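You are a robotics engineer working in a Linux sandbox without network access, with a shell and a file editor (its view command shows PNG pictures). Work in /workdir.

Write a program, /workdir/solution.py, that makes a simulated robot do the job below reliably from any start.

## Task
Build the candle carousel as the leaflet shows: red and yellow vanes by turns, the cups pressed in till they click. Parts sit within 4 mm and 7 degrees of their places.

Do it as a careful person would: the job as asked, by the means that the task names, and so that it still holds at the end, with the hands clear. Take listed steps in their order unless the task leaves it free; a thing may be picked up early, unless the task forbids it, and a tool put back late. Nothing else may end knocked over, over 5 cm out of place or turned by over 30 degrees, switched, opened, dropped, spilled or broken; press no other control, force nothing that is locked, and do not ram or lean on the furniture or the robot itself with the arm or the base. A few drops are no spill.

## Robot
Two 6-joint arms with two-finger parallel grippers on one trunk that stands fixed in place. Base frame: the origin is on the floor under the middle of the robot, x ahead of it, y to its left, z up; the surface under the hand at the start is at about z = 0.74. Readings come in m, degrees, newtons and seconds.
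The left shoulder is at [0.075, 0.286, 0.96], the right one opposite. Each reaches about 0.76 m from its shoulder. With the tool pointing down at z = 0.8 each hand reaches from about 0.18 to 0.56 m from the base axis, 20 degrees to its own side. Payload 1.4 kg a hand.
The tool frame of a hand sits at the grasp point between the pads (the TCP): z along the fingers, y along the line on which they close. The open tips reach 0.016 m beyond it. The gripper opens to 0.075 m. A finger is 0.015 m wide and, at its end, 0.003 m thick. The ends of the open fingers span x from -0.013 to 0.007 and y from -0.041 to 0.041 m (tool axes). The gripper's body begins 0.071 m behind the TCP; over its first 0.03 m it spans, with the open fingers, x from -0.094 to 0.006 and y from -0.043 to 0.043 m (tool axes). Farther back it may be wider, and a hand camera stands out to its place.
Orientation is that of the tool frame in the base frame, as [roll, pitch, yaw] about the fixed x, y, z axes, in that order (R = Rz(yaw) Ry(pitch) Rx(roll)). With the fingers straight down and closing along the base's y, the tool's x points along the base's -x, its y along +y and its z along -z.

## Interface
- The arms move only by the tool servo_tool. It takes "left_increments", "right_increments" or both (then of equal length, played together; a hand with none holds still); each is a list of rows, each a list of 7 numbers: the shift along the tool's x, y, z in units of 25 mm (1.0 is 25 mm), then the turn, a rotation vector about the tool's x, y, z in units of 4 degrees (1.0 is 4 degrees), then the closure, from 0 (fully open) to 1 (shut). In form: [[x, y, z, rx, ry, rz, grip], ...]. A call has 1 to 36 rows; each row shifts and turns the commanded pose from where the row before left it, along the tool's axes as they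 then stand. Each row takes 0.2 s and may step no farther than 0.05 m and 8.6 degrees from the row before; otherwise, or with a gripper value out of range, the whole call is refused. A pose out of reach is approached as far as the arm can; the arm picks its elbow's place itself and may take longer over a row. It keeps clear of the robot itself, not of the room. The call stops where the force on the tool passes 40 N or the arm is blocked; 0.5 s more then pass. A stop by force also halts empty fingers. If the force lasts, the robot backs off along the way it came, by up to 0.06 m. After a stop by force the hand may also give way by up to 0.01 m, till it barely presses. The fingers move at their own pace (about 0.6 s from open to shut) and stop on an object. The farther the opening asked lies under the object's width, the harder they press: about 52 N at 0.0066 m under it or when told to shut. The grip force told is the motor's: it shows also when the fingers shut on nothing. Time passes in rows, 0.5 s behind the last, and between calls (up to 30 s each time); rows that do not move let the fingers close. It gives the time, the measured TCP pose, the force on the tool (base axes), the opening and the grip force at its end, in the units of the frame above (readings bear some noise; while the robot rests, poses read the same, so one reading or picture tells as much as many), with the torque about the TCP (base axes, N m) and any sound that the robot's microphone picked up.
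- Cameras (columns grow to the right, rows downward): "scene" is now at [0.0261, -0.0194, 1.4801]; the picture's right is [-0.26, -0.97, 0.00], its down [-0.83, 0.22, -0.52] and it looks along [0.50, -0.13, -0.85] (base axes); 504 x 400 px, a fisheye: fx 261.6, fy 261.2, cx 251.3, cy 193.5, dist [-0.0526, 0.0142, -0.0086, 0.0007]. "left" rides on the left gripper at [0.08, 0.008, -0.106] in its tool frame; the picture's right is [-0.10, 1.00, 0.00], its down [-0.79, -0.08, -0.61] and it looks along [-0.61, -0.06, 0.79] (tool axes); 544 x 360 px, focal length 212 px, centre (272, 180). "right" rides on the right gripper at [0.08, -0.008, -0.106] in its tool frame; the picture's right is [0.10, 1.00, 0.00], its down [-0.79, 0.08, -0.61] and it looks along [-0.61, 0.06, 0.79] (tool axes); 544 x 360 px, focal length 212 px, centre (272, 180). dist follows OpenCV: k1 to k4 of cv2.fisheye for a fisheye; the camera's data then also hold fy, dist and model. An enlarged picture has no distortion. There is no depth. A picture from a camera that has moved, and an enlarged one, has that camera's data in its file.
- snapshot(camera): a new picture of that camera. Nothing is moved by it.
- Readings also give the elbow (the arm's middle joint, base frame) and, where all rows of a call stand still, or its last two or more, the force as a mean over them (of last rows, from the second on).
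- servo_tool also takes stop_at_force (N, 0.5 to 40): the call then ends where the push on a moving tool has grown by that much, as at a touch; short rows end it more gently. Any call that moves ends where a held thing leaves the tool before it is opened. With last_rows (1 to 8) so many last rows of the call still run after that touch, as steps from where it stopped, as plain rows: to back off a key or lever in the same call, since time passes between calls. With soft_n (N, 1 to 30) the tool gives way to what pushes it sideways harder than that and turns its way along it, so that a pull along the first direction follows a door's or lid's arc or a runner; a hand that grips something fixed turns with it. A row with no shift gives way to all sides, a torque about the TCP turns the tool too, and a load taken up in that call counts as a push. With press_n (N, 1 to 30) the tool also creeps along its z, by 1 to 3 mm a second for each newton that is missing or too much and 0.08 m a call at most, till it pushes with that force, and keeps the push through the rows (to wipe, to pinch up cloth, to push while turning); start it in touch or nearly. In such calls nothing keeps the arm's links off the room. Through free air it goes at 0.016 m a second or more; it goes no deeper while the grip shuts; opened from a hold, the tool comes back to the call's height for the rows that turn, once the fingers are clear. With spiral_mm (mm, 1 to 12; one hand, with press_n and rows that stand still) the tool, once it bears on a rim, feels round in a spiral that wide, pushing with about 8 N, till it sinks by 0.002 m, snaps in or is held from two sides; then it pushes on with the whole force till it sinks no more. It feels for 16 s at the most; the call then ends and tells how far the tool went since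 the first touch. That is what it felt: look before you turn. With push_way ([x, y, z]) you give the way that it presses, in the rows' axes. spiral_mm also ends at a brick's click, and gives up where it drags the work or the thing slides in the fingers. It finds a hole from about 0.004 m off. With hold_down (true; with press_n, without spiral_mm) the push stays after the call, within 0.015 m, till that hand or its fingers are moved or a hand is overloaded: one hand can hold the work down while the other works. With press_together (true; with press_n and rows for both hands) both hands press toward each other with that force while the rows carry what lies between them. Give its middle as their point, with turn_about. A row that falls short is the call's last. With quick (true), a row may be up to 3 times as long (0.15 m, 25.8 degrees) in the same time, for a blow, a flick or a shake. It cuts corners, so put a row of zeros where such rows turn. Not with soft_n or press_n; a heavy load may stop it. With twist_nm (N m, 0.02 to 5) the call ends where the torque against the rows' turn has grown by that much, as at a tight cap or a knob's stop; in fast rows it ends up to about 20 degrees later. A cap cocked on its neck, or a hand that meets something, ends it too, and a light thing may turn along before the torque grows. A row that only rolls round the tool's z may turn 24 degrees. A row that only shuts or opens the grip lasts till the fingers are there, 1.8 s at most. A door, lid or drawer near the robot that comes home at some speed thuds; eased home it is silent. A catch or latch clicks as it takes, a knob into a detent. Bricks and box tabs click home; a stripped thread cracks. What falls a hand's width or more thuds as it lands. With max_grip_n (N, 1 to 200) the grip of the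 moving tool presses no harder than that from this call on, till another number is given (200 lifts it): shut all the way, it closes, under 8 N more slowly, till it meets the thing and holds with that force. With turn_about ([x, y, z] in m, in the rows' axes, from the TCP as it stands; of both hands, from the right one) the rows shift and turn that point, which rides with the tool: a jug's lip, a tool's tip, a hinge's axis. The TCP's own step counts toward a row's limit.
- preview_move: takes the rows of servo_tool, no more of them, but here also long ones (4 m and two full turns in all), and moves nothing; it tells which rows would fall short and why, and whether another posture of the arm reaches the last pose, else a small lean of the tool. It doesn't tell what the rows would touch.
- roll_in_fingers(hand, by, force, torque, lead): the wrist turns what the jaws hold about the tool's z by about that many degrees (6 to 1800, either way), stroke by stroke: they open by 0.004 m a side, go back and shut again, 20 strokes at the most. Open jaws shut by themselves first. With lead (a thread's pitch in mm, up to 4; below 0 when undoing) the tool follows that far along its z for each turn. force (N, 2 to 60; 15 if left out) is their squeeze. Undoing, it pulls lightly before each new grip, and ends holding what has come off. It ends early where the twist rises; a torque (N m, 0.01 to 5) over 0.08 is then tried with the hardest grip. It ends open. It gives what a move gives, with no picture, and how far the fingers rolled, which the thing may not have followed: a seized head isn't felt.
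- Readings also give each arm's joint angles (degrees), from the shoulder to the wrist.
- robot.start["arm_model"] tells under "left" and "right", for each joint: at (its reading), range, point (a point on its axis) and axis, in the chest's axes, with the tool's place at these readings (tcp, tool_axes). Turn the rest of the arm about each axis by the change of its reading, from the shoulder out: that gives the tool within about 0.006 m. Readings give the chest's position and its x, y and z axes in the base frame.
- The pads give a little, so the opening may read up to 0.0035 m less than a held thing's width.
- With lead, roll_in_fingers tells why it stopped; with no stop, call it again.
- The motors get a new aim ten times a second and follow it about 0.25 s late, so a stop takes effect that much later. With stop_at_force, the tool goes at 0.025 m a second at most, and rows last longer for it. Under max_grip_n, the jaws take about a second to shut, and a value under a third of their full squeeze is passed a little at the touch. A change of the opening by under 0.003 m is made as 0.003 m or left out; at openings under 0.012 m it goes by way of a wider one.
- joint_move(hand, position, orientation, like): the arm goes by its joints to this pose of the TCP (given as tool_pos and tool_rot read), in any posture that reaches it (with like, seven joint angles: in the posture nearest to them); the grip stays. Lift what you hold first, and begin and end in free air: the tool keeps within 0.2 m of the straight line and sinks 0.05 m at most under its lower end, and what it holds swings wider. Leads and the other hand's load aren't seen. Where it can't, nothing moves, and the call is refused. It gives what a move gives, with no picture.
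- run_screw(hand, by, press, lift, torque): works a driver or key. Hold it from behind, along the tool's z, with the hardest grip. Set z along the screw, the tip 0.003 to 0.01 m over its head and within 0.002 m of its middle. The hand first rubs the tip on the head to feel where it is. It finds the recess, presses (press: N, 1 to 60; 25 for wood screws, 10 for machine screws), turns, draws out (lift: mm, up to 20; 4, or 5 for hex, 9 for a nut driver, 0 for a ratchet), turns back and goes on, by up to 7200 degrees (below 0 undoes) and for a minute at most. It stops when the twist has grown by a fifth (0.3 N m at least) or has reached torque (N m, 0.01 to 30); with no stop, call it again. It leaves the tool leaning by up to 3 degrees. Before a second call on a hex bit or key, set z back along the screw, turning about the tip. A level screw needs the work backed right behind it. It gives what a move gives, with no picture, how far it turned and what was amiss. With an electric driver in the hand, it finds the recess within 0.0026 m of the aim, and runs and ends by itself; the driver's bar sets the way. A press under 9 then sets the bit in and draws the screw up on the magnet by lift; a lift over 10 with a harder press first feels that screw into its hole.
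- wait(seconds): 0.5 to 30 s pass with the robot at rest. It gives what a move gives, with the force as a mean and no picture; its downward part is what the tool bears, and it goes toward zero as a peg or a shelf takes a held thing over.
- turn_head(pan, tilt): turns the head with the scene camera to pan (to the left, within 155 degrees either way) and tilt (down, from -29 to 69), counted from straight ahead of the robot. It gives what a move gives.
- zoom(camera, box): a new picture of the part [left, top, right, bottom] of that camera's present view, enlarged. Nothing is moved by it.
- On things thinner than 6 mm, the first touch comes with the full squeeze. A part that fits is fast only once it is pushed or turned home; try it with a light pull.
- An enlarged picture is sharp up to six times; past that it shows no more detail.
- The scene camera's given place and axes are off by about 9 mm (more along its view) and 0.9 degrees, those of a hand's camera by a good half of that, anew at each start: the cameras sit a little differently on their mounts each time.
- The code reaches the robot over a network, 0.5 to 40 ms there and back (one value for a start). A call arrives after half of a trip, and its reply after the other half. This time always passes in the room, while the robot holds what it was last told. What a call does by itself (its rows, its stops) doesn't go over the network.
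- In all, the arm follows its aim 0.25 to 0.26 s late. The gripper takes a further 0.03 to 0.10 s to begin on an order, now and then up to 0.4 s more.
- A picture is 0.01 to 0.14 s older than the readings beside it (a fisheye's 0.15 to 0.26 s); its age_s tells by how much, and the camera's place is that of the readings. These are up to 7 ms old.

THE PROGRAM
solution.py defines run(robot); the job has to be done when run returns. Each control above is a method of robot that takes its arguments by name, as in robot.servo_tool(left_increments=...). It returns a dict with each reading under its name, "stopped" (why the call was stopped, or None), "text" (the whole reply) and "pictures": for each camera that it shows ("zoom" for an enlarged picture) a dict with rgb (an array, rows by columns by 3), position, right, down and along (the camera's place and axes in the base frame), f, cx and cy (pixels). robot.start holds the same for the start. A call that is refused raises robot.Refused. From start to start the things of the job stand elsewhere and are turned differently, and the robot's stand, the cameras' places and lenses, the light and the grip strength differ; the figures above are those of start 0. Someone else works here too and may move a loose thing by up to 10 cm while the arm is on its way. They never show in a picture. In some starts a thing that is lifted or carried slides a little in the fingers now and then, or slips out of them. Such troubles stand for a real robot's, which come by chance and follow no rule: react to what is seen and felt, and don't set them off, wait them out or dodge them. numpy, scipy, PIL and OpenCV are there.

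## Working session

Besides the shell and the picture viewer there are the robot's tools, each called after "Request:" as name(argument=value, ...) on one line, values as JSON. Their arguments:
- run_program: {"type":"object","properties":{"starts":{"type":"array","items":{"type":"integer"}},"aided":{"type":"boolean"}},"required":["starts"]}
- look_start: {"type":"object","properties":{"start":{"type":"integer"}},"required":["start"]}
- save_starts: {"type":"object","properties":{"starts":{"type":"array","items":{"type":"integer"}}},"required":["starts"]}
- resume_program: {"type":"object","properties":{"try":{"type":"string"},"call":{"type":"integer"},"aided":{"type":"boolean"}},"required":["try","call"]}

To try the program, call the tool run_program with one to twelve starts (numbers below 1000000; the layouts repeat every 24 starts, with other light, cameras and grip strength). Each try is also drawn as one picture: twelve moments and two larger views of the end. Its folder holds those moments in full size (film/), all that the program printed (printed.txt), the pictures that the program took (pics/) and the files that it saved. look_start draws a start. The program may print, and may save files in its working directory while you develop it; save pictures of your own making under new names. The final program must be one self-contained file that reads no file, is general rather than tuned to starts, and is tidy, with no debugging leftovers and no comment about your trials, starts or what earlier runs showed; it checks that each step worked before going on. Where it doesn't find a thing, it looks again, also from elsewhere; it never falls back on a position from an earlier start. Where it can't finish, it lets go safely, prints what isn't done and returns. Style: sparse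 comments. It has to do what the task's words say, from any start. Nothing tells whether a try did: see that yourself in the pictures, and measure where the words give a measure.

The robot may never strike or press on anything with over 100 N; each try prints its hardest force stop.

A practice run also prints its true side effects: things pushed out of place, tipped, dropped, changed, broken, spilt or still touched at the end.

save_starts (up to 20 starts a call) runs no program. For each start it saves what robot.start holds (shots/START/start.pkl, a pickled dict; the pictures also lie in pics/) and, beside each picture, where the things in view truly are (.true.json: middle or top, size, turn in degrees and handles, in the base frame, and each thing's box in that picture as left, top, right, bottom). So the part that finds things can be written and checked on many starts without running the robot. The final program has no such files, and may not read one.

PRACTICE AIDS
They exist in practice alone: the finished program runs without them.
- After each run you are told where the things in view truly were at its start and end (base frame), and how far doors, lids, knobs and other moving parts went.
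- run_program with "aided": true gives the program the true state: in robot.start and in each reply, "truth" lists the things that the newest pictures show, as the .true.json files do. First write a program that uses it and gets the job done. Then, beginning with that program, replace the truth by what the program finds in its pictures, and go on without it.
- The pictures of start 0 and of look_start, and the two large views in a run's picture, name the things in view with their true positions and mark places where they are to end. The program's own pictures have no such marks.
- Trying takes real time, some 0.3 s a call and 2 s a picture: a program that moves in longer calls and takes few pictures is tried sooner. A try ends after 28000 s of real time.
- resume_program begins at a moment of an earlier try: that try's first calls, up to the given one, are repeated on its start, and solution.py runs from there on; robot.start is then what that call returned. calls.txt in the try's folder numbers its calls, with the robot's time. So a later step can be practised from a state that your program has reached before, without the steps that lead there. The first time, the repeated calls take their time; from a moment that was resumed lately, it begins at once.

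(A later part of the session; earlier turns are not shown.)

```bash
cd /workdir; ls; wc -l src/*.py dev/*.py; ls runs | tail -30
```

```text
dev
pics
runs
shots
solution.py
src
start0
   302 src/a_geom.py
   128 src/b_parts.py
   217 src/c_fit.py
   130 src/d_arm.py
   112 src/e_world.py
   258 src/f_motion.py
    96 src/g_cell.py
   361 src/h_find.py
   215 src/i_look.py
   216 src/j_grips.py
   183 src/k_moves.py
    71 src/l_job.py
     7 dev/a_.py
    42 dev/basic.py
     4 dev/build.py
    18 dev/calib.py
    19 dev/close.py
     9 dev/ed.py
    23 dev/fake.py
    28 dev/fit_base.py
    34 dev/fit_boards.py
    39 dev/fit_close.py
    28 dev/fit_finger.py
    25 dev/fit_finger2.py
    21 dev/fit_k.py
    44 dev/fit_kin.py
    41 dev/fit_lathes.py
    46 dev/fit_vane.py
    26 dev/fit_vane0.py
    23 dev/fit_vane2.py
    69 dev/hdr.py
    48 dev/kin.py
    24 dev/mont.py
    15 dev/plot.py
    82 dev/rec.py
    16 dev/replay.py
     6 dev/show.py
    32 dev/stats.py
    12 dev/t_bad.py
    23 dev/t_fake.py
    15 dev/t_far.py
    15 dev/t_find.py
     4 dev/t_fs.py
     7 dev/t_hub.py
    20 dev/t_lag.py
    11 dev/t_lag2.py
    29 dev/t_lag3.py
     7 dev/t_list.py
    29 dev/t_plan.py
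    13 dev/t_rest.py
    10 dev/t_route.py
    11 dev/t_take.py
    15 dev/t_why.py
    54 dev/tools.py
    23 dev/view_balls.py
    17 dev/view_hand.py
     8 dev/world.py
    22 dev/x_cal.py
    24 dev/x_close.py
    12 dev/x_main.py
    37 dev/x_one.py
    28 dev/x_prev.py
    27 dev/x_step.py
     5 dev/x_survey.py
  3536 total
012_start7
012_start8
012_start9
013_start11
013_start2
013_start3
013_start6
013_start7
013_start8
014_start1
014_start4
015_start6
015_start8
016_start0
017_start2
017_start3
018_start1
018_start2
018_start3
018_start8
019_start1
019_start2
020_start1
020_start2
021_start1
021_start2
022_start1
022_start3
022_start8
022_start9
```

```bash
cd /workdir; cat src/a_geom.py src/b_parts.py
```

```text
"""Builds the candle carousel: turntable, pumpkins, cups, candles, hub, red vanes, yellow vanes."""
import functools
import itertools

import cv2
import numpy as np
from scipy.sparse.csgraph import dijkstra
from scipy.spatial.distance import cdist
from scipy.spatial.transform import Rotation

MM = 1e-3
TABLE_Z = 0.74
UP = np.array([0.0, 0.0, 1.0])
HANDS = ("left", "right")


# ---------------------------------------------------------------- rigid motions

def unit(v):
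    v = np.asarray(v, float)
    return v / (np.linalg.norm(v, axis=-1, keepdims=True) + 1e-12)


def cross(a, b):
    a, b = np.asarray(a), np.asarray(b)
    return a[..., [1, 2, 0]] * b[..., [2, 0, 1]] - a[..., [2, 0, 1]] * b[..., [1, 2, 0]]


def skew(v):
    return np.array([[0, -v[2], v[1]], [v[2], 0, -v[0]], [-v[1], v[0], 0.0]])


def exp_rot(v):
    return cv2.Rodrigues(np.array(v, float))[0]


def log_rot(R):
    v = 0.5 * np.array([R[2, 1] - R[1, 2], R[0, 2] - R[2, 0], R[1, 0] - R[0, 1]])
    s, c = np.linalg.norm(v), 0.5 * (np.trace(R) - 1)
    if c < -0.9:
        return Rotation.from_matrix(R).as_rotvec()
    return v * (np.arctan2(s, c) / s if s > 1e-9 else 1.0)


def frame(p=(0, 0, 0), R=None):
    T = np.eye(4)
    T[:3, 3] = p
    if R is not None:
        T[:3, :3] = R
    return T


def turn(axis, degrees):
    axis = np.eye(3)["xyz".index(axis)] if isinstance(axis, str) else unit(axis)
    return frame(R=exp_rot(axis * np.radians(degrees)))


def shift(x=0.0, y=0.0, z=0.0):
    return frame((x, y, z))


def inv(T):
    return frame(-T[:3, :3].T @ T[:3, 3], T[:3, :3].T)


def apply(T, P):
    return np.asarray(P) @ T[:3, :3].T + T[:3, 3]


def nudge(T, d):
    """T shifted by d[:3] and turned about its own origin by d[3:], both in the outer axes."""
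    return frame(T[:3, 3] + d[:3], exp_rot(d[3:]) @ T[:3, :3])


def gap(A, B):
    """The nudge that takes B to A."""
    return np.concatenate([A[:3, 3] - B[:3, 3], log_rot(A[:3, :3] @ B[:3, :3].T)])


def angle(a, b):
    return float(np.degrees(np.arccos(np.clip(unit(a) @ unit(b), -1, 1))))


def swing(a, b):
    """The shortest rotation that takes direction a to direction b."""
    axis = cross(unit(a), unit(b))
    if np.linalg.norm(axis) < 1e-9:
        axis = cross(a, [0.48, 0.6, 0.64])
    return exp_rot(unit(axis) * np.radians(angle(a, b)))


def heading(v):
    return float(np.degrees(np.arctan2(v[1], v[0])))


def wrap(degrees, period=360.0):
    return (degrees + period / 2) % period - period / 2


def spread(mm, degrees):
    """Information matrix of a pose known to so many mm and degrees."""
    s = np.concatenate([np.broadcast_to(mm, 3) * MM, np.radians(np.broadcast_to(degrees, 3))])
    return np.diag(1 / s ** 2)


# ---------------------------------------------------------------- solids

class Outline:
    """Signed distance to a plane polygon, from a table."""

    def __init__(self, polygon):
        self.lo = polygon.min(0) - 0.004
        self.hi = polygon.max(0) + 0.004
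        self.cell = max(0.2 * MM, (self.hi - self.lo).max() / 700)
        mask = np.zeros(np.ceil((self.hi - self.lo) / self.cell).astype(int)[::-1] + 2, np.uint8)
        cv2.fillPoly(mask, [np.round((polygon - self.lo) / self.cell * 16).astype(np.int32)], 1, shift=4)
        self.table = self.cell * (cv2.distanceTransform(1 - mask, cv2.DIST_L2, 5)
                                  - cv2.distanceTransform(mask, cv2.DIST_L2, 5) + mask)

    def __call__(self, x, y):
        cx, cy = np.clip(x, self.lo[0], self.hi[0]), np.clip(y, self.lo[1], self.hi[1])
        d = self.table[((cy - self.lo[1]) / self.cell + 0.5).astype(int), ((cx - self.lo[0]) / self.cell + 0.5).astype(int)]
        out = np.hypot(x - cx, y - cy)
        return np.where(out > 0, np.maximum(np.hypot(out, d), out + 0.004), d)


class Solid:
    """Vertices, and edges with the normals of their two faces; a sharp edge shows also inside the silhouette."""
    outline, rough = None, 0.15 * MM

    def finish(self, paint, vertices, edges, first, second, sharp, place=None):
        self.paint = paint
        self.place = np.eye(4) if place is None else place
        self.back = inv(self.place)
        R = self.place[:3, :3]
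        self.vertices = apply(self.place, vertices)
        self.edges, self.sharp = np.array(edges), np.array(sharp, bool)
        self.first, self.second = np.array(first) @ R.T, np.array(second) @ R.T

    def seen_edges(self, eye):
        """Edges that face the eye, and for those on the silhouette the outward normal."""
        ray = eye - self.vertices[self.edges].mean(1)
        a, b = (self.first * ray).sum(1) > 0, (self.second * ray).sum(1) > 0
        keep = (a != b) | (self.sharp & a)
        return np.nonzero(keep)[0], ((self.first + self.second) * (a != b)[:, None])[keep]

    def skin(self, spacing):
        ends = self.vertices[self.edges]
        n = int(np.linalg.norm(ends[:, 1] - ends[:, 0], axis=1).max() / spacing * 2) + 2
        t = np.linspace(0, 1, n)[:, None, None]
        P = (ends[:, 0] * (1 - t) + ends[:, 1] * t).reshape(-1, 3)
        return P[np.unique(np.round(P / spacing).astype(int), axis=0, return_index=True)[1]]


class Lathe(Solid):
    """A profile of (radius, height, sharp) in mm, from the axis below to the axis above, true to `rough` mm."""

    def __init__(self, paint, profile, sides=48, rough=0.15):
        profile, self.rough = np.array(profile, float), rough * MM
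        self.profile = p = profile[:, :2] * MM
        step = np.diff(p, axis=0)
        normal = unit(np.c_[step[:, 1], -step[:, 0]])
        phi = np.arange(sides) * 2 * np.pi / sides

        def around(rz, at):
            return np.c_[rz[0] * np.cos(at), rz[0] * np.sin(at), np.full(sides, rz[1])]

        k, half = np.arange(sides), np.pi / sides
        edges, first, second, sharp = [], [], [], []
        for i in range(len(p) - 1):
            edges.append(np.c_[i * sides + k, (i + 1) * sides + k])
            first.append(around(normal[i], phi - half))
            second.append(around(normal[i], phi + half))
            sharp += [False] * sides
            if i:
                edges.append(np.c_[i * sides + k, i * sides + (k + 1) % sides])
                first.append(around(normal[i - 1], phi + half))
                second.append(around(normal[i], phi + half))
                sharp += [profile[i, 2] > 0] * sides
        self.finish(paint, np.vstack([around(rz, phi) for rz in p]), np.vstack(edges), np.vstack(first),
                    np.vstack(second), sharp)

    def distance(self, P):
        if self.outline is None:
            self.outline = Outline(np.vstack([self.profile, self.profile[::-1] * [-1, 1]]))
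        return self.outline(np.hypot(P[..., 0], P[..., 1]), P[..., 2])


class Plate(Solid):
    """An anticlockwise polygon in mm with a thickness, set at a place."""

    def __init__(self, paint, polygon, thickness, place=None, sharp=True):
        self.polygon = p = np.array(polygon, float) * MM
        self.half = thickness * MM / 2
        n = len(p)
        step = np.roll(p, -1, 0) - p
        side = unit(np.c_[step[:, 1], -step[:, 0], np.zeros(n)])
        before, top = np.roll(side, 1, 0), np.tile(UP, (n, 1))
        k = np.arange(n)
        corners = (side * before).sum(1) < 0.5
        self.finish(paint, np.vstack([np.c_[p, np.full(n, z)] for z in (-self.half, self.half)]),
                    np.vstack([np.c_[k, (k + 1) % n], n + np.c_[k, (k + 1) % n], np.c_[k, k + n]]),
                    np.vstack([side, side, side]), np.vstack([-top, top, before]),
                    np.concatenate([np.full(2 * n, sharp), corners & sharp]), place)

    def distance(self, P):
        if self.outline is None:
            self.outline = Outline(self.polygon)
        P = apply(self.back, P)
        a, b = self.outline(P[..., 0], P[..., 1]), np.abs(P[..., 2]) - self.half
        return np.hypot(np.maximum(a, 0), np.maximum(b, 0)) + np.minimum(np.maximum(a, b), 0)


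class Finger(Solid):
    """Sections of (z, front x, back x, thickness) in mm from root to tip; the inner face lies at y = side * inner."""

    def __init__(self, sections, inner, side):
        self.sections, self.inner, self.side = np.array(sections, float) * MM, inner, side
        rings = np.array([[(xf, inner, z), (xf, inner + t, z), (xb, inner + t, z), (xb, inner, z)]
                          for z, xf, xb, t in self.sections])
        faces = unit(cross(np.roll(rings, -1, 1)[:-1] - rings[:-1], rings[1:] - rings[:-1]))
        faces = np.concatenate([faces, np.tile(UP, (1, 4, 1))])
        edges, first, second = [], [], []
        for i, k in itertools.product(range(len(rings) - 1), range(4)):
            edges += [(4 * i + k, 4 * i + 4 + k), (4 * i + 4 + k, 4 * i + 4 + (k + 1) % 4)]
            first += [faces[i, k]] * 2
            second += [faces[i, k - 1], faces[i + 1, k]]
        flip = np.array([1, side, 1])
        self.finish("hand", rings.reshape(-1, 3) * flip, edges, first * flip, second * flip, [False] * len(edges))

    def distance(self, P):
        x, y, z = P[..., 0], P[..., 1] * self.side - self.inner, P[..., 2]
        front, back, thick = (np.interp(z, self.sections[:, 0], self.sections[:, i]) for i in (1, 2, 3))
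        d = np.array([np.maximum(x - front, 0.7 * (back - x)), np.maximum(-y, 0.93 * (y - thick)),
                      np.maximum(z - self.sections[-1, 0], self.sections[0, 0] - z)])
        return np.sqrt((np.maximum(d, 0) ** 2).sum(0)) + np.minimum(d.max(0), 0)


class Mouths(Solid):
    """Rims of holes in a top face, as anticlockwise polygons in mm."""

    def __init__(self, polygons, z):
        n = len(polygons[0])
        k = np.arange(n)
        self.vertices = np.vstack([np.c_[p, np.full(n, z)] for p in polygons]) * MM
        self.edges = np.vstack([i * n + np.c_[k, (k + 1) % n] for i in range(len(polygons))])
        self.paint = "hole"

    def seen_edges(self, eye):
        keep = np.nonzero(unit(eye - self.vertices[self.edges[:, 0]])[:, 2] > 0.2)[0]
        step = self.vertices[self.edges[keep, 1]] - self.vertices[self.edges[keep, 0]]
        return keep, cross(step, UP)


class Shape:
    def __init__(self, solids, mouths=()):
        self.solids = list(solids)
        self.drawn = self.solids + list(mouths)
        corners = np.vstack([s.vertices for s in self.solids])
        self.centre = (corners.min(0) + corners.max(0)) / 2
        self.half = (corners.max(0) - corners.min(0)) / 2
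        self.radius = np.linalg.norm(corners - self.centre, axis=1).max()
        self.skins = {}

    def distance(self, P):
        return np.min([s.distance(P) for s in self.solids], axis=0)

    def skin(self, spacing):
        if spacing not in self.skins:
            self.skins[spacing] = np.vstack([s.skin(spacing) for s in self.solids])
        return self.skins[spacing]

    def blocks(self, eye, P, skip=1.5 * MM, depth=0.25 * MM):
        """Which points are hidden from the eye by this shape."""
        length = np.linalg.norm(eye - P, axis=1)
        ray = (eye - P) / length[:, None]
        mid = ((self.centre - P) * ray).sum(1)
        half = np.sqrt(np.maximum(self.radius ** 2 - ((self.centre - P) ** 2).sum(1) + mid ** 2, 0))
        t, end = np.maximum(mid - half, skip), np.minimum(mid + half, length)
        hidden = np.zeros(len(P), bool)
        live = np.nonzero(t < end)[0]
        for step in range(40):
            if not len(live):
                break
            d = self.distance(P[live] + ray[live] * t[live, None])
            hidden[live[d < -depth]] = True
            t[live] += np.maximum(d, (0.8 + 0.06 * step) * MM)
            live = live[(d >= -depth) & (t[live] < end[live])]
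        return hidden


def circle(x, y, r, sides=24):
    phi = np.arange(sides) * 2 * np.pi / sides
    return np.c_[x + r * np.cos(phi), y + r * np.sin(phi)]


def oblong(x, y, length, width):
    return np.array([[-1, -1], [1, -1], [1, 1], [-1, 1]]) * [length / 2, width / 2] + [x, y]


def ring_of(polygon, count):
    return [polygon @ turn("z", 360 * i / count)[:2, :2].T for i in range(count)]


# ---------------------------------------------------------------- the kit, in mm; a part's origin is its foot

def rounded(length, width, r):
    corners = ((1, 1), (-1, 1), (-1, -1), (1, -1))
    return np.vstack([circle(sx * (length / 2 - r), sy * (width / 2 - r), r, 16)[np.arange(4 * i, 4 * i + 5) % 16]
                      for i, (sx, sy) in enumerate(corners)])


def board(length, width, holes, radius):
    return Shape([Plate("wood", rounded(length, width, 9.5), 20, shift(z=0.01))],
                 [Mouths([circle(holes, y, radius) for y in (-75, 0, 75)], 20)])


def row_of(x, z):
    return [shift(x * MM, y * MM, z * MM) for y in (-75, 0, 75)]


def around(x, z, count):
    return [turn("z", 360 * i / count) @ shift(x * MM, 0, z * MM) for i in range(count)]


LEAF_SIDE = [(0, 7.8), (1.2, 12), (3, 13.8), (5.5, 14.1), (10, 12.7), (14.5, 11.6), (17.5, 12.6), (21, 17.2), (23.5, 21),
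             (26, 21.9), (29, 20.3), (33, 17.5), (36.5, 17.2), (40, 19.7), (43, 22.7), (45.5, 23.9), (48, 22.9),
             (52, 18.9), (56, 16), (60, 16.2), (65, 17.7), (68, 17.3), (71, 13.8), (74.5, 6), (78, 0.9), (82, 1.1)]
LEAF = shift(26.6 * MM, 0, 27.2 * MM) @ turn("x", -30.5)


def vane(colour):
    stem = [(-3.8, 0), (3.8, 0), (4.6, 0.9), (4.6, 14.2), (18.2, 14.2), (36, 23.1), (36, 30.8), (-5.9, 30.9), (-5.9, 14.2),
            (-4.6, 14.2), (-4.6, 0.9)]
    leaf = [(x, -y) for x, y in LEAF_SIDE] + [(85.6, 0)] + LEAF_SIDE[::-1]
    return Shape([Plate("wood", stem, 4.8, turn("x", 90)), Plate(colour, leaf, 1.5, LEAF, sharp=False)])


BASE = Shape([Lathe("wood", [(0, 3, 0), (122, 3, 0), (122, 20, 1), (0, 20, 0)], 96),
              Lathe("metal", [(0, 20, 0), (8.15, 20, 1), (8.15, 23.4, 1), (2.8, 23.4, 0), (2.8, 91, 0), (0.8, 98, 0),
                              (0, 98, 0)], 24)],
             [Mouths(ring_of(circle(96.1, 0, 5.5), 3), 20)])
TURNTABLE = Shape([Lathe("green", [(0, 0, 0), (61, 0, 1), (61, 12, 1), (0, 12, 0)]),
                   Lathe("wood", [(0, 12, 0), (10.6, 12, 1), (10.3, 87, 0), (11.6, 95, 0), (10.3, 101, 0), (10, 159.3, 0),
                                  (8.5, 164, 0), (11, 170.3, 0), (11, 175.2, 1), (6, 175.2, 1), (6, 189.3, 0), (4.8, 191.2, 1),
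                                  (0, 191.2, 0)], rough=0.25)],
                  [Mouths(ring_of(circle(41, 0, 4.7), 3), 12)])
PUMPKIN = Shape([Lathe("orange", [(0, 15, 0), (10, 15, 0), (12.9, 17, 0), (15.2, 21, 0), (16.3, 25, 0), (16.3, 29, 0),
                                  (15.6, 33, 0), (13.4, 37, 0), (10.5, 39.4, 0), (7, 40, 0), (0, 38, 0)], 24, 0.7),
                 Lathe("wood", [(0, 0, 0), (3.2, 0, 0), (4, 1, 0), (4, 11.2, 0), (11, 11.2, 1), (11, 15.2, 1), (0, 15.2, 0)]),
                 Lathe("stalk", [(0, 38, 0), (2.9, 39, 0), (1.7, 45, 0), (0, 48, 0)], 12, 1.2)])
CUP = Shape([Lathe("brass", [(0, 0, 0), (4.2, 0, 0), (5, 1.2, 0), (5, 11, 0), (16.7, 11, 0), (19, 13.6, 1), (12, 15.6, 1),
                             (12, 34.6, 1), (9.3, 34.6, 1), (8.35, 33.6, 1), (8.35, 18.6, 1), (0, 18.6, 0)])])
CANDLE = Shape([Lathe("wax", [(0, 0, 0), (7.2, 0, 0), (8, 1, 0), (8, 72.5, 0), (7.2, 73.7, 1), (0, 74, 0)], 32),
                Lathe("wick", [(0, 74, 0), (0.6, 74, 0), (0.6, 82, 0), (0, 82, 0)], 6)])
HUB = Shape([Lathe("wood", [(0, 0, 0), (29, 0, 0), (29, 16.6, 1), (0, 16.6, 0)]),
             Lathe("dark", [(0, 16.6, 0), (9.6, 16.6, 1), (7, 21, 0), (10.9, 26, 0), (10.9, 30, 0), (9, 31, 0),
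                            (8.4, 39.7, 0), (0.3, 48, 0), (0, 48, 0)], 24, 0.3)],
            [Mouths(ring_of(oblong(20.6, 0, 9.3, 5.3), 6), 16.6)])
LEAFLET = Shape([Plate("paper", [(0, 0), (175, 0), (175, 260), (148, 260)], 424, turn("x", 90))])
BOARDS = {board(200, 220, -75, 5.3): {"cup": row_of(-75, 9.5), "candle": row_of(-17, 6), "vane": row_of(36, 6)},
          board(120, 200, -34.6, 4.2): {"pumpkin": row_of(-34.6, 9.3), "vane": row_of(27, 6)}}


class Kind:
    """`paint` finds it, in a patch of at least `area` mm2 about `spot`. It lies at one of the `rests`, given as roll and
    pitch, or near one of the `leanings`; a turn by `period` about its axis doesn't show."""

    def __init__(self, name, shape, count, paint, area, spot, rests, leanings, period=None):
        self.name, self.shape, self.count, self.paint, self.area = name, shape, count, paint, area
        self.spot, self.period, self.family = np.array(spot) * MM, period, name.split()[-1]
        self.rests, self.leanings = ([r if np.ndim(r) else (r, 0) for r in rolls] for rolls in (rests, leanings))


VANE_LIES = ([(41, 10.5), (53, 6)],
             [(0, 0), (25, 5), (85, 5), (120, 0), (150, 0), (180, 0), (-144, 0), (-90, 0), (-45, 10), (30, -15), (60, -15),
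              (100, -15), (-120, -15), (-170, -15)])
KINDS = {k.name: k for k in (
    Kind("turntable", TURNTABLE, 1, "green", 2500, (0, 0, 12), (0, 106), (), 120),
    Kind("pumpkin", PUMPKIN, 3, "orange", 250, (0, 0, 28), (0, 72), (100, 138)),
    Kind("cup", CUP, 3, "brass", 200, (0, 0, 19), (0, 42, 108, 180), (25, 75)),
    Kind("candle", CANDLE, 3, "wax", 150, (0, 0, 55), (0, 90), (75, 105)),
    Kind("hub", HUB, 1, "wood", 700, (0, 0, 14), (0, 90, 132), (), 60),
    Kind("red vane", vane("red"), 3, "red", 200, (68, 0, 28), *VANE_LIES),
    Kind("yellow vane", vane("yellow"), 3, "yellow", 200, (68, 0, 28), *VANE_LIES))}

FINGER = [(-30, 9.1, -37.2, 12.8), (-13.2, 8.5, -27.3, 6.5), (16, 6.8, -6, 2.55)]
FINGER_ROOT = [(-70, 9, -94, 28), (-58, 8.5, -88, 24), (-48, 8.5, -62, 20)]
FULL_OPENING = 0.075


def fingers(opening, whole=False):
    return Shape([Finger(FINGER_ROOT * whole + FINGER, opening / 2 + 0.7 * MM, side) for side in (1, -1)])


# ---------------------------------------------------------------- colours

WOOD_RGB, TABLE_RGB = np.array([200, 168, 124]), np.array([128, 97, 76])
# From pale to deep, as log(red / green) and log(green / blue), and the width of that band.
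TINTS = {"wood": (0.13, 0.24, 0.25, 0.55, 0.06), "yellow": (0.17, 0.5, 0.28, 1.35, 0.065),
         "orange": (0.44, 0.5, 0.75, 1.45, 0.1), "red": (0.42, 0.0, 1.25, 0.25, 0.12),
         "green": (-0.05, 0.25, -0.16, 0.65, 0.08), "brass": (0.15, 0.6, 0.6, 1.7, 0.17),
         "wax": (0.0, 0.02, 0.08, 0.15, 0.06), "paper": (-0.02, -0.08, 0.04, 0.02, 0.07),
         "stalk": (0.08, 0.25, 0.2, 0.6, 0.1)}


def tint(paint, rgb):
    """How well the colours pass for that paint, from 0 to 1."""
    u0, v0, u1, v1, width = TINTS[paint]
    c = np.log(rgb + 4)
    u, v, du, dv = c[..., 0] - c[..., 1] - u0, c[..., 1] - c[..., 2] - v0, u1 - u0, v1 - v0
    t = np.clip((u * du + v * dv) / (du * du + dv * dv), 0, 1)
    return 1 / (1 + (((u - t * du) ** 2 + (v - t * dv) ** 2) / width ** 2) ** 2)


def plausible(paint, inner, outer, rim):
    """How likely an edge with these colours on its two sides is one of that paint."""
    if paint == "hole":
        return (inner.sum(-1) < 0.85 * outer.sum(-1)) * 1.0
    if paint == "hand":
        grey = np.abs(inner[..., 0] - inner[..., 2]) < 15 + 0.25 * inner[..., 0]
        return np.where(inner.sum(-1) < outer.sum(-1), 1.0, 0.3) * np.where(grey, 1.0, 0.3)
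    if paint not in TINTS:
        return np.ones(inner.shape[:2])
    mine, beyond = tint(paint, inner), tint(paint, outer)
    if paint == "brass":
        mine = np.maximum(mine, inner[..., 0] > 225)
    if paint == "wood":
        return 0.35 + 0.65 * np.where(rim, mine, np.maximum(mine, beyond))
    return (0.15 + 0.85 * np.where(rim, mine, np.maximum(mine, beyond))) * (1 - 0.4 * beyond * rim)
```

```bash
cd /workdir; cat src/c_fit.py src/d_arm.py src/e_world.py
```

```text
# ---------------------------------------------------------------- fitting shapes to pictures

class Picture:
    """A picture without distortion; an enlarged one is turned against its camera, whose given pose is `whole`."""

    def __init__(self, data, gains=(1, 1, 1), whole=None):
        self.rgb = cv2.GaussianBlur(np.asarray(data["rgb"], np.float32), (0, 0), 0.8) * np.float32(gains)
        self.f, self.centre = data["f"], np.array([data["cx"], data["cy"]]) - 0.5
        self.size = np.array(self.rgb.shape[1::-1])
        self.told = camera_pose(data)
        self.turned = np.eye(4) if whole is None else frame(R=whole[:3, :3].T @ self.told[:3, :3])

    def project(self, P):
        return P[..., :2] / np.maximum(P[..., 2:], 1e-3) * self.f + self.centre

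    def ray(self, u):
        u = (np.asarray(u, float) - self.centre) / self.f
        return unit(np.concatenate([u, np.ones(u.shape[:-1] + (1,))], -1))

    def holds(self, u, margin=3):
        return ((u > margin) & (u < self.size - 1 - margin)).all(-1)

    def sample(self, u, image=None):
        u = np.float32(u)
        return cv2.remap(self.rgb if image is None else image, u[..., 0], u[..., 1], cv2.INTER_LINEAR,
                         borderMode=cv2.BORDER_REPLICATE)


def lens_of(data):
    return {**data, "rgb": None, "size": np.array(data["rgb"].shape[1::-1], float)}


def camera_pose(data):
    axes = np.array([data["right"], data["down"], data["along"]], float).T
    return frame(data["position"], Rotation.from_matrix(axes).as_matrix())


class Guess:
    """A pose being estimated, with what was known of it before; without that it is fixed."""

    def __init__(self, pose, known=None, favour=0.0, holder=None):
        self.pose, self.prior, self.known = pose.copy(), pose.copy(), known
        self.favour, self.holder = favour, holder
        self.covariance = np.zeros((6, 6))


class Sight:
    """One shape, at `seat` on the body, in one picture; `screens` are the things that may hide it."""

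    def __init__(self, picture, camera, shape, body, screens=(), count=220, seat=np.eye(4)):
        self.picture, self.camera, self.shape, self.body = picture, camera, shape, body
        self.screens, self.count, self.seat = screens, count, seat
        self.points = np.zeros((0, 3))
        self.score = self.gain = 0.0

    def lens(self):
        return self.camera.pose @ self.picture.turned

    def relative(self):
        return inv(self.lens()) @ self.body.pose @ self.seat

    def trace(self):
        """Spreads points over the edges that the camera should see."""
        pic, T = self.picture, self.relative()
        eye = inv(T)[:3, 3]
        ends, outward, solid, edge = [], [], [], []
        for i, s in enumerate(self.shape.drawn):
            keep, out = s.seen_edges(eye)
            ends.append(s.vertices[s.edges[keep]])
            outward.append(out)
            solid.append(np.full(len(keep), i))
            edge.append(keep)
        ends, outward, solid, edge = (np.concatenate(x) for x in (ends, outward, solid, edge))
        seen = apply(T, ends)
        u = pic.project(seen)
        step = u[:, 1] - u[:, 0]
        usable = (seen[..., 2] > 0.02).all(1) & (u.max(1) > 0).all(1) & (u.min(1) < pic.size).all(1)
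        length = np.linalg.norm(step, axis=1) * usable
        weight = length * np.array([3.0 if s.paint == "hole" else 1.0 for s in self.shape.drawn])[solid]
        total = np.cumsum(weight)
        self.spacing = max(2.0, total[-1] / self.count)
        at = np.arange(self.spacing / 2, total[-1], self.spacing)
        k = np.searchsorted(total, at)
        t = (1 - (total[k] - at) / weight[k])[:, None]
        P = ends[k, 0] * (1 - t) + ends[k, 1] * t
        keep = pic.holds(pic.project(apply(T, P)))
        keep[keep] = ~self.shape.blocks(eye, P[keep])
        self.unscreened = int(keep.sum())
        world = apply(self.body.pose @ self.seat, P)
        for screen in self.screens:
            if keep.any():
                back = inv(screen.pose)
                keep[keep] = ~screen.shape.blocks(apply(back, self.camera.pose[:3, 3]), apply(back, world[keep]),
                                                  2 * MM, -0.4 * MM)
        k, self.points, self.along = k[keep], P[keep], t[keep]
        self.solid, self.edge = solid[k], edge[k]
        self.rough = np.array([s.rough for s in self.shape.drawn])[self.solid]
        normal = unit(step[k][:, ::-1] * [1, -1])
        self.pixels = pic.project(apply(T, self.points))
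        side = ((pic.project(apply(T, self.points + 1e-4 * outward[k])) - self.pixels) * normal).sum(1)
        self.normal = normal * np.where(side < 0, -1, 1)[:, None]
        self.rim = np.abs(outward[k]).sum(1) > 0

    def strength(self, reach):
        """How much each place along each point's normal looks like that point's edge."""
        steps = np.arange(-reach - 3, reach + 4)
        line = self.pixels[:, None] + self.normal[:, None] * steps[:, None]
        aside = 1.5 * self.normal[:, None, ::-1] * [1, -1]
        colour = (self.picture.sample(line - aside) + self.picture.sample(line) + self.picture.sample(line + aside)) / 3
        slope = (colour[:, 4:-2] - colour[:, 2:-4]) / 2
        grey = slope.mean(-1)
        size = np.sqrt(grey ** 2 + 2 * ((slope - grey[..., None]) ** 2).sum(-1))
        inner, outer = colour[:, :-6], colour[:, 6:]
        contrast = size / (1.5 + 0.012 * (inner + outer).mean(-1))
        trust = np.ones_like(size)
        for i in np.unique(self.solid):
            m = self.solid == i
            trust[m] = plausible(self.shape.drawn[i].paint, inner[m], outer[m], self.rim[m, None])
        return size, trust * contrast ** 2 / (1 + contrast ** 2)

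    def match(self, reach):
        self.trace()
        if not len(self.points):
            return
        size, quality = self.strength(reach)
        a, b, c = size[:, :-2], size[:, 1:-1], size[:, 2:]
        quality = quality[:, 1:-1] * ((b >= a) & (b > c)) * (0.6 + 0.4 * b / (size.max(1, keepdims=True) + 1e-6))
        offset = np.arange(1 - reach, reach) + 0.5 * (a - c) / np.minimum(a - 2 * b + c, -1e-6)
        best = np.argsort(-quality, axis=1)[:, :4]
        self.quality = np.take_along_axis(quality, best, 1)
        self.offset = np.take_along_axis(offset, best, 1) * (self.quality > 0)

    def pull(self, sigma):
        """Residuals in pixels, their weights, and how they change with a nudge of the body or the camera."""
        X = apply(self.relative(), self.points)
        miss = self.offset - ((self.picture.project(X) - self.pixels) * self.normal).sum(1)[:, None]
        scale = self.picture.f / X[:, 2]
        rough = ((self.rough + 0.1 * MM) * scale)[:, None]
        like = self.quality * np.exp(-0.5 * miss ** 2 / (sigma ** 2 + rough ** 2))
        total = like.sum(1) + 1e-9
        self.support = (self.quality * np.exp(-0.5 * miss ** 2 / (1.4 ** 2 + rough ** 2))).max(1)
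        self.score = float(self.support.mean())
        self.gain = (self.score + self.body.favour - 0.35) * len(X) * self.spacing
        grad = np.c_[self.normal, -(self.normal * X[:, :2]).sum(1) / X[:, 2]] * scale[:, None]
        grad = grad @ self.lens()[:3, :3].T
        lever = apply(self.seat, self.points) @ self.body.pose[:3, :3].T
        sight = X @ self.lens()[:3, :3].T
        noise = 0.6 ** 2 + (self.rough * scale) ** 2 + (0.25 * sigma) ** 2
        weight = total / (total + 0.15) / noise * min(1.0, 50 / len(X), self.spacing / 8)
        return (like * miss).sum(1) / total, weight, np.c_[grad, cross(lever, grad)], -np.c_[grad, cross(sight, grad)]


def adjust(sights, reaches=(12, 6, 4)):
    """Moves the free poses until the shapes' edges lie on the pictures' edges."""
    free = list({id(g): g for s in sights for g in (s.camera, s.body) if g.known is not None}.values())
    slot = {id(g): slice(6 * i, 6 * i + 6) for i, g in enumerate(free)}
    for reach in reaches:
        for s in sights:
            s.match(reach)
            s.score = s.gain = 0.0
        for sigma in np.maximum(1.0, reach * np.array([0.5, 0.35, 0.25, 0.2])):
            H, b = np.zeros((6 * len(free),) * 2), np.zeros(6 * len(free))
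            for g in free:
                H[slot[id(g)], slot[id(g)]] += g.known
                b[slot[id(g)]] += g.known @ gap(g.prior, g.pose)
            for s in sights:
                if len(s.points):
                    residual, weight, by_body, by_camera = s.pull(sigma)
                    J = np.zeros((len(residual), len(b)))
                    for g, part in ((s.body, by_body), (s.camera, by_camera)):
                        if g.known is not None:
                            J[:, slot[id(g)]] += part
                    H += J.T @ (J * weight[:, None])
                    b += J.T @ (residual * weight)
            covariance = np.linalg.inv(H)
            step = covariance @ b
            for g in free:
                g.pose = nudge(g.pose, step[slot[id(g)]])
                g.covariance = covariance[slot[id(g)], slot[id(g)]]


def slide(sight, reach):
    """The shift in pixels that best lays the shape's edges on the picture, by trying all up to `reach`."""
    sight.trace()
    if len(sight.points) < 10:
        return np.zeros(2)
    pic = sight.picture
    shrink = max(1, int(np.ceil(reach / 16)))
    small = cv2.GaussianBlur(pic.rgb, (0, 0), 0.7 * shrink)
    ticks = np.arange(-reach, reach + 1, shrink)
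    shifts = np.stack(np.meshgrid(ticks, ticks), -1).reshape(-1, 2)
    m = slice(None, None, max(1, len(sight.points) // 100))
    at = sight.pixels[m, None] + shifts
    out = sight.normal[m, None] * (1 + shrink)
    inner, outer = pic.sample(at - out, small), pic.sample(at + out, small)
    contrast = np.linalg.norm(inner - outer, axis=-1) / (12 + 0.12 * (inner + outer).mean(-1))
    quality = contrast ** 2 / (1 + contrast ** 2)
    solid, rim = sight.solid[m], sight.rim[m]
    for i in np.unique(solid):
        k = solid == i
        quality[k] *= plausible(sight.shape.drawn[i].paint, inner[k], outer[k], rim[k, None])
    total = np.where(pic.holds(at), quality, 0.2).mean(0) * (1 - 0.05 * (shifts ** 2).sum(1) / reach ** 2)
    return shifts[np.argmax(total)].astype(float)


def snap_to(sight, reach, mover, level=False):
    """Moves the body or the camera by the best shift, across the line of sight or on the level."""
    du = slide(sight, reach)
    if len(sight.points):
        depth = apply(sight.relative(), sight.points)[:, 2].mean()
        d = sight.lens()[:3, :2] @ du * depth / sight.picture.f
        ray = unit(apply(sight.body.pose @ sight.seat, sight.points.mean(0)) - sight.camera.pose[:3, 3])
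        if level and ray[2] < -0.45:
            d = d - ray * d[2] / ray[2]
        mover.pose = shift(*(d if mover is sight.body else -d)) @ mover.pose


# ---------------------------------------------------------------- the arms

def turns(axis, degrees):
    a = np.radians(degrees)
    i, j = (axis + 1) % 3, (axis + 2) % 3
    T = np.tile(np.eye(4), np.shape(a) + (1, 1))
    T[..., i, i] = T[..., j, j] = np.cos(a)
    T[..., j, i], T[..., i, j] = np.sin(a), -np.sin(a)
    return T


class Linkage:
    """The arm as its motors read it. Joints: swivel, shoulder, elbow, wrist pitch, wrist side, roll."""
    AXES = (2, 1, 1, 1, 0, 2)
    SQUARE = np.array([0, 0, 90, 90, 90, 0.0])

    def __init__(self, model, chest):
        used = [i for i, a in enumerate(model["axis"]) if np.any(a)]
        at, limits, point, axis = (np.array(model[k], float)[used] for k in ("at", "range", "point", "axis"))
        moved, points, signs = np.eye(4), [], []
        for i in range(6):
            points.append(apply(moved, point[i]))
            signs.append(np.sign((moved[:3, :3] @ axis[i])[self.AXES[i]]))
            moved = moved @ frame(point[i]) @ turn(axis[i], self.SQUARE[i] - at[i]) @ frame(-point[i])
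        wrist = np.array([points[5][0], points[0][1], points[4][2]])
        points[0][2] = points[1][2]
        self.root = chest @ frame(points[0])
        self.links = [(b - a) * [1, 0, 1] for a, b in zip(points[:4], points[1:4] + [wrist])]
        self.tool = frame((apply(moved, model["tcp"]) - wrist) * [1, 0, 1], np.diag([-1.0, 1, -1]))
        self.limits = np.sort((limits - self.SQUARE[:, None]) * np.array(signs)[:, None], axis=1)

    def chain(self, q, root):
        T, frames = root, []
        for i, axis in enumerate(self.AXES):
            if 0 < i < 5:
                T = T @ frame(self.links[i - 1])
            T = T @ turns(axis, q[..., i])
            frames.append(T)
        return frames

    def pose(self, q):
        return self.chain(q, self.root)[-1] @ self.tool

    def solve(self, W):
        """Joint angles for wrist frames given in the root's axes; NaN beyond reach."""
        swivel = np.degrees(np.arctan2(W[..., 1, 3], W[..., 0, 3]))
        W = turns(2, -swivel) @ W
        side = -np.arcsin(np.clip(W[..., 1, 2], -1, 1))
        pitch = np.arctan2(W[..., 0, 2], W[..., 2, 2])
        roll = np.arctan2(W[..., 1, 0], W[..., 1, 1])
        shoulder, upper, fore, drop = (v[2] + 1j * v[0] for v in self.links)
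        aim = W[..., 2, 3] + 1j * W[..., 0, 3] - drop * np.exp(1j * pitch) - shoulder
        cos = (np.abs(aim) ** 2 - abs(upper) ** 2 - abs(fore) ** 2) / (2 * abs(upper) * abs(fore))
        elbow = np.where(np.abs(cos) < 1, np.arccos(np.clip(cos, -1, 1)), np.nan) - np.angle(fore / upper)
        lift = np.angle(aim) - np.angle(upper + fore * np.exp(1j * elbow))
        bend = wrap(np.degrees(pitch - lift - elbow) + 90) - 90
        return np.stack([swivel, np.degrees(lift), np.degrees(elbow), bend, np.degrees(side), np.degrees(roll)], -1)

    def angles(self, T):
        return self.solve(inv(self.root) @ T @ inv(self.tool))


class ArmModel(Linkage):
    """Where the tool truly is: joint offsets, root and tool offsets and sag, learnt from pictures."""

    def __init__(self, model, chest):
        super().__init__(model, chest)
        self.forget()

    def forget(self):
        self.errors = np.concatenate([np.zeros(18), [0.15, 0.08, 0.15]])
        self.doubt = np.diag(np.concatenate([[1, 1.2, 1, 2, 2, 2.5], [22, 18, 6, 0.5, 0.5, 0.8],
                                             [2, 2, 2, 0.4, 0.4, 0.4], [0.2, 0.2, 0.2]]) ** 2)

    def offsets(self, errors):
        scale = np.array([MM] * 3 + [np.pi / 180] * 3)
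        return nudge(self.root, errors[6:12] * scale), self.tool @ nudge(np.eye(4), errors[12:18] * scale)

    def slack(self, q, errors):
        upper, fore, hand = np.moveaxis(np.radians(np.cumsum(q[..., 1:4], -1)), -1, 0)
        load = np.stack([1.2 * np.sin(upper) + 0.9 * np.cos(fore), 0.9 * np.cos(fore), -1.5 * np.sin(hand)], -1)
        out = np.zeros(np.shape(q)) + errors[:6]
        out[..., 1:4] += load * errors[18:]
        return out

    def frames(self, q, errors=None):
        errors = self.errors if errors is None else errors
        root, tool = self.offsets(errors)
        frames = self.chain(q + self.slack(q, errors), root)
        return frames + [frames[-1] @ tool]

    def true_pose(self, q):
        return self.frames(q)[-1]

    def joints_for(self, T):
        root, tool = self.offsets(self.errors)
        q = self.solve(inv(root) @ T @ inv(tool))
        return q - self.slack(q, self.errors)

    def room(self, q):
        """Degrees left before the nearest joint limit; -inf beyond reach."""
        return np.nan_to_num(np.minimum(q - self.limits[:, 0], self.limits[:, 1] - q).min(-1), nan=-np.inf)

    def jacobian(self, q, point):
        frames = self.frames(q)
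        axes = np.array([T[:3, a] for T, a in zip(frames, self.AXES)])
        return np.hstack([cross(axes, point - np.array([T[:3, 3] for T in frames[:6]])), axes]).T

    def linearised(self, q, mount):
        seen = self.true_pose(q) @ mount
        H = np.array([gap(self.frames(q, self.errors + 0.01 * e)[-1] @ mount, seen) for e in np.eye(21)]).T / 0.01
        J = self.jacobian(q, seen[:3, 3]) * np.radians([0.14, 0.04, 0.04, 0.05, 0.06, 0.06])
        return seen, H, J @ J.T + np.linalg.inv(spread(0.4, 0.06))

    def expect(self, q, mount):
        seen, H, play = self.linearised(q, mount)
        return Guess(seen, np.linalg.inv(H @ self.doubt @ H.T + play))

    def learn(self, q, mount, camera):
        """Takes in a camera pose that was fitted starting from `expect`."""
        seen, H, play = self.linearised(q, mount)
        gain = self.doubt @ H.T @ np.linalg.inv(H @ self.doubt @ H.T + play)
        self.errors = self.errors + gain @ gap(camera.pose, seen)
        self.doubt = self.doubt - gain @ (H @ self.doubt @ H.T + play - camera.covariance) @ gain.T


def tool_reading(reply, hand):
    return frame(reply[hand + "_tool_pos"], Rotation.from_euler("xyz", reply[hand + "_tool_rot"], degrees=True).as_matrix())


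# ---------------------------------------------------------------- keeping clear

def ball_row(a, b, radius, count):
    return [(*p, radius) for p in np.linspace(a, b, count)]


def finger_balls():
    z, front, back, thick = np.array(FINGER_ROOT + FINGER).T
    balls = []
    for at, count in ((15, 4), (10, 4), (4, 5), (-3, 5), (-11, 6), (-20, 5), (-30, 4), (-42, 4), (-58, 4)):
        r = np.interp(at, z, thick) / 2
        balls += ball_row((np.interp(at, z, front) - r, r, at), (np.interp(at, z, back) + r, r, at), r, count)
    return np.array(balls) * MM


FINGER_BALLS = finger_balls()
PALM_BALLS = MM * np.array(
    [(x, y, -80, 15) for x in (-6, -31, -56, -81) for y in (-32, -11, 11, 32)] + [(-80, 0, -102, 18)]
    + ball_row((-44, 0, -105), (-44, 0, -140), 32, 2) + ball_row((-5, 0, -120), (68, 0, -119), 8, 7))
LINK_BALLS = {1: MM * np.array(ball_row((0, 0, 90), (0, 0, 264), 48, 4)),
              2: MM * np.array(ball_row((55, 0, 55), (245, 0, 60), 42, 5)),
              3: MM * np.array(ball_row((10, 0, -35), (5, 0, -70), 40, 2)),
              4: MM * np.array(ball_row((0, 0, 0), (60, 0, 0), 38, 3))}
FAR = 0.04


def hand_balls(opening, hand):
    lens = MM * np.array([90, 8 if hand == "left" else -8, -118, 17])
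    balls = np.vstack([FINGER_BALLS, FINGER_BALLS * [1, -1, 1, 1], PALM_BALLS, lens])
    moving = np.repeat([0.5, -0.5, 0], [len(FINGER_BALLS), len(FINGER_BALLS), len(PALM_BALLS) + 1])
    return balls[:, :3] + np.multiply.outer(np.multiply.outer(opening, moving), [0, 1, 0]), balls[:, 3]


def carry(T, P):
    """Points P in each of the frames T."""
    return P @ np.swapaxes(T[..., :3, :3], -1, -2) + T[..., None, :3, 3]


def clearance(centres, radii, things):
    """For each set of balls, the least distance to the table and the things, up to FAR."""
    least = np.minimum((centres[..., 2] - radii).min(-1) - TABLE_Z, FAR)
    lo, hi = centres.min((0, 1)) - radii.max() - FAR, centres.max((0, 1)) + radii.max() + FAR
    for thing in things:
        a, b = thing.bounds()
        if (a < hi).all() and (b > lo).all():
            reach = radii + FAR
            near = np.ones(centres.shape[:2], bool)
            for k in range(3):
                near &= (centres[..., k] > a[k] - reach) & (centres[..., k] < b[k] + reach)
            i, j = np.nonzero(near)
            np.minimum.at(least, i, thing.shape.distance(apply(inv(thing.pose), centres[i, j])) - radii[j] - thing.margin)
    return least


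def body_distance(P):
    """How far the points are from the robot's plate, the arms' columns and the head's pole."""
    x, y, z = P[..., 0], np.abs(P[..., 1]), P[..., 2]
    plate = np.hypot(np.maximum(x - 0.168, 0), np.maximum(z - 0.865, 0))
    column = np.hypot(x - 0.03, y - 0.3) - np.where(z < 1.04, 0.092, 0.06)
    return np.minimum(np.minimum(plate, column), np.hypot(x, y) - 0.07)


class Balls:
    def __init__(self, centres, radii):
        self.centres, self.radii = centres, radii

    def blocks(self, eye, P, *_):
        length = np.linalg.norm(P - eye, axis=1, keepdims=True)
        to = self.centres - eye
        along = (P - eye) / length @ to.T
        return (((to ** 2).sum(1) - along ** 2 < self.radii ** 2) & (along > 0.08) & (along < length)).any(1)


class Thing:
    """`state` is "loose", "held", "set" (in its place) or "scenery"; `margin` is kept clear besides."""

    def __init__(self, name, shape, pose, state="loose", margin=0.0):
        self.name, self.shape, self.pose, self.state, self.margin = name, shape, pose, state, margin
        self.kind, self.holder = KINDS.get(name), None
        self.parent = self.socket = self.seat = self.look = None

    def middle(self):
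        return apply(self.pose, self.shape.centre)

    def bounds(self):
        half = np.abs(self.pose[:3, :3]) @ self.shape.half + self.margin
        return self.middle() - half, self.middle() + half


def route(start, goal, nodes, clear_between, lengths):
    """The shortest way over some of the nodes; steps are tried only when they lie on it."""
    nodes = np.vstack([start, goal, nodes])
    cost = lengths(nodes[:, None] - nodes) + 0.03
    tried = set()
    for _ in range(400):
        before = dijkstra(cost, indices=1, return_predecessors=True)[1]
        way = [0]
        while way[-1] > 1 or len(way) == 1:
            way.append(before[way[-1]])
        if way[-1] != 1:
            return None
        for a, b in zip(way, way[1:]):
            if (a, b) not in tried:
                if not clear_between(nodes[a], nodes[b]):
                    cost[a, b] = cost[b, a] = 0
                    break
                tried.add((a, b))
        else:
            return nodes[way]
    return None
```

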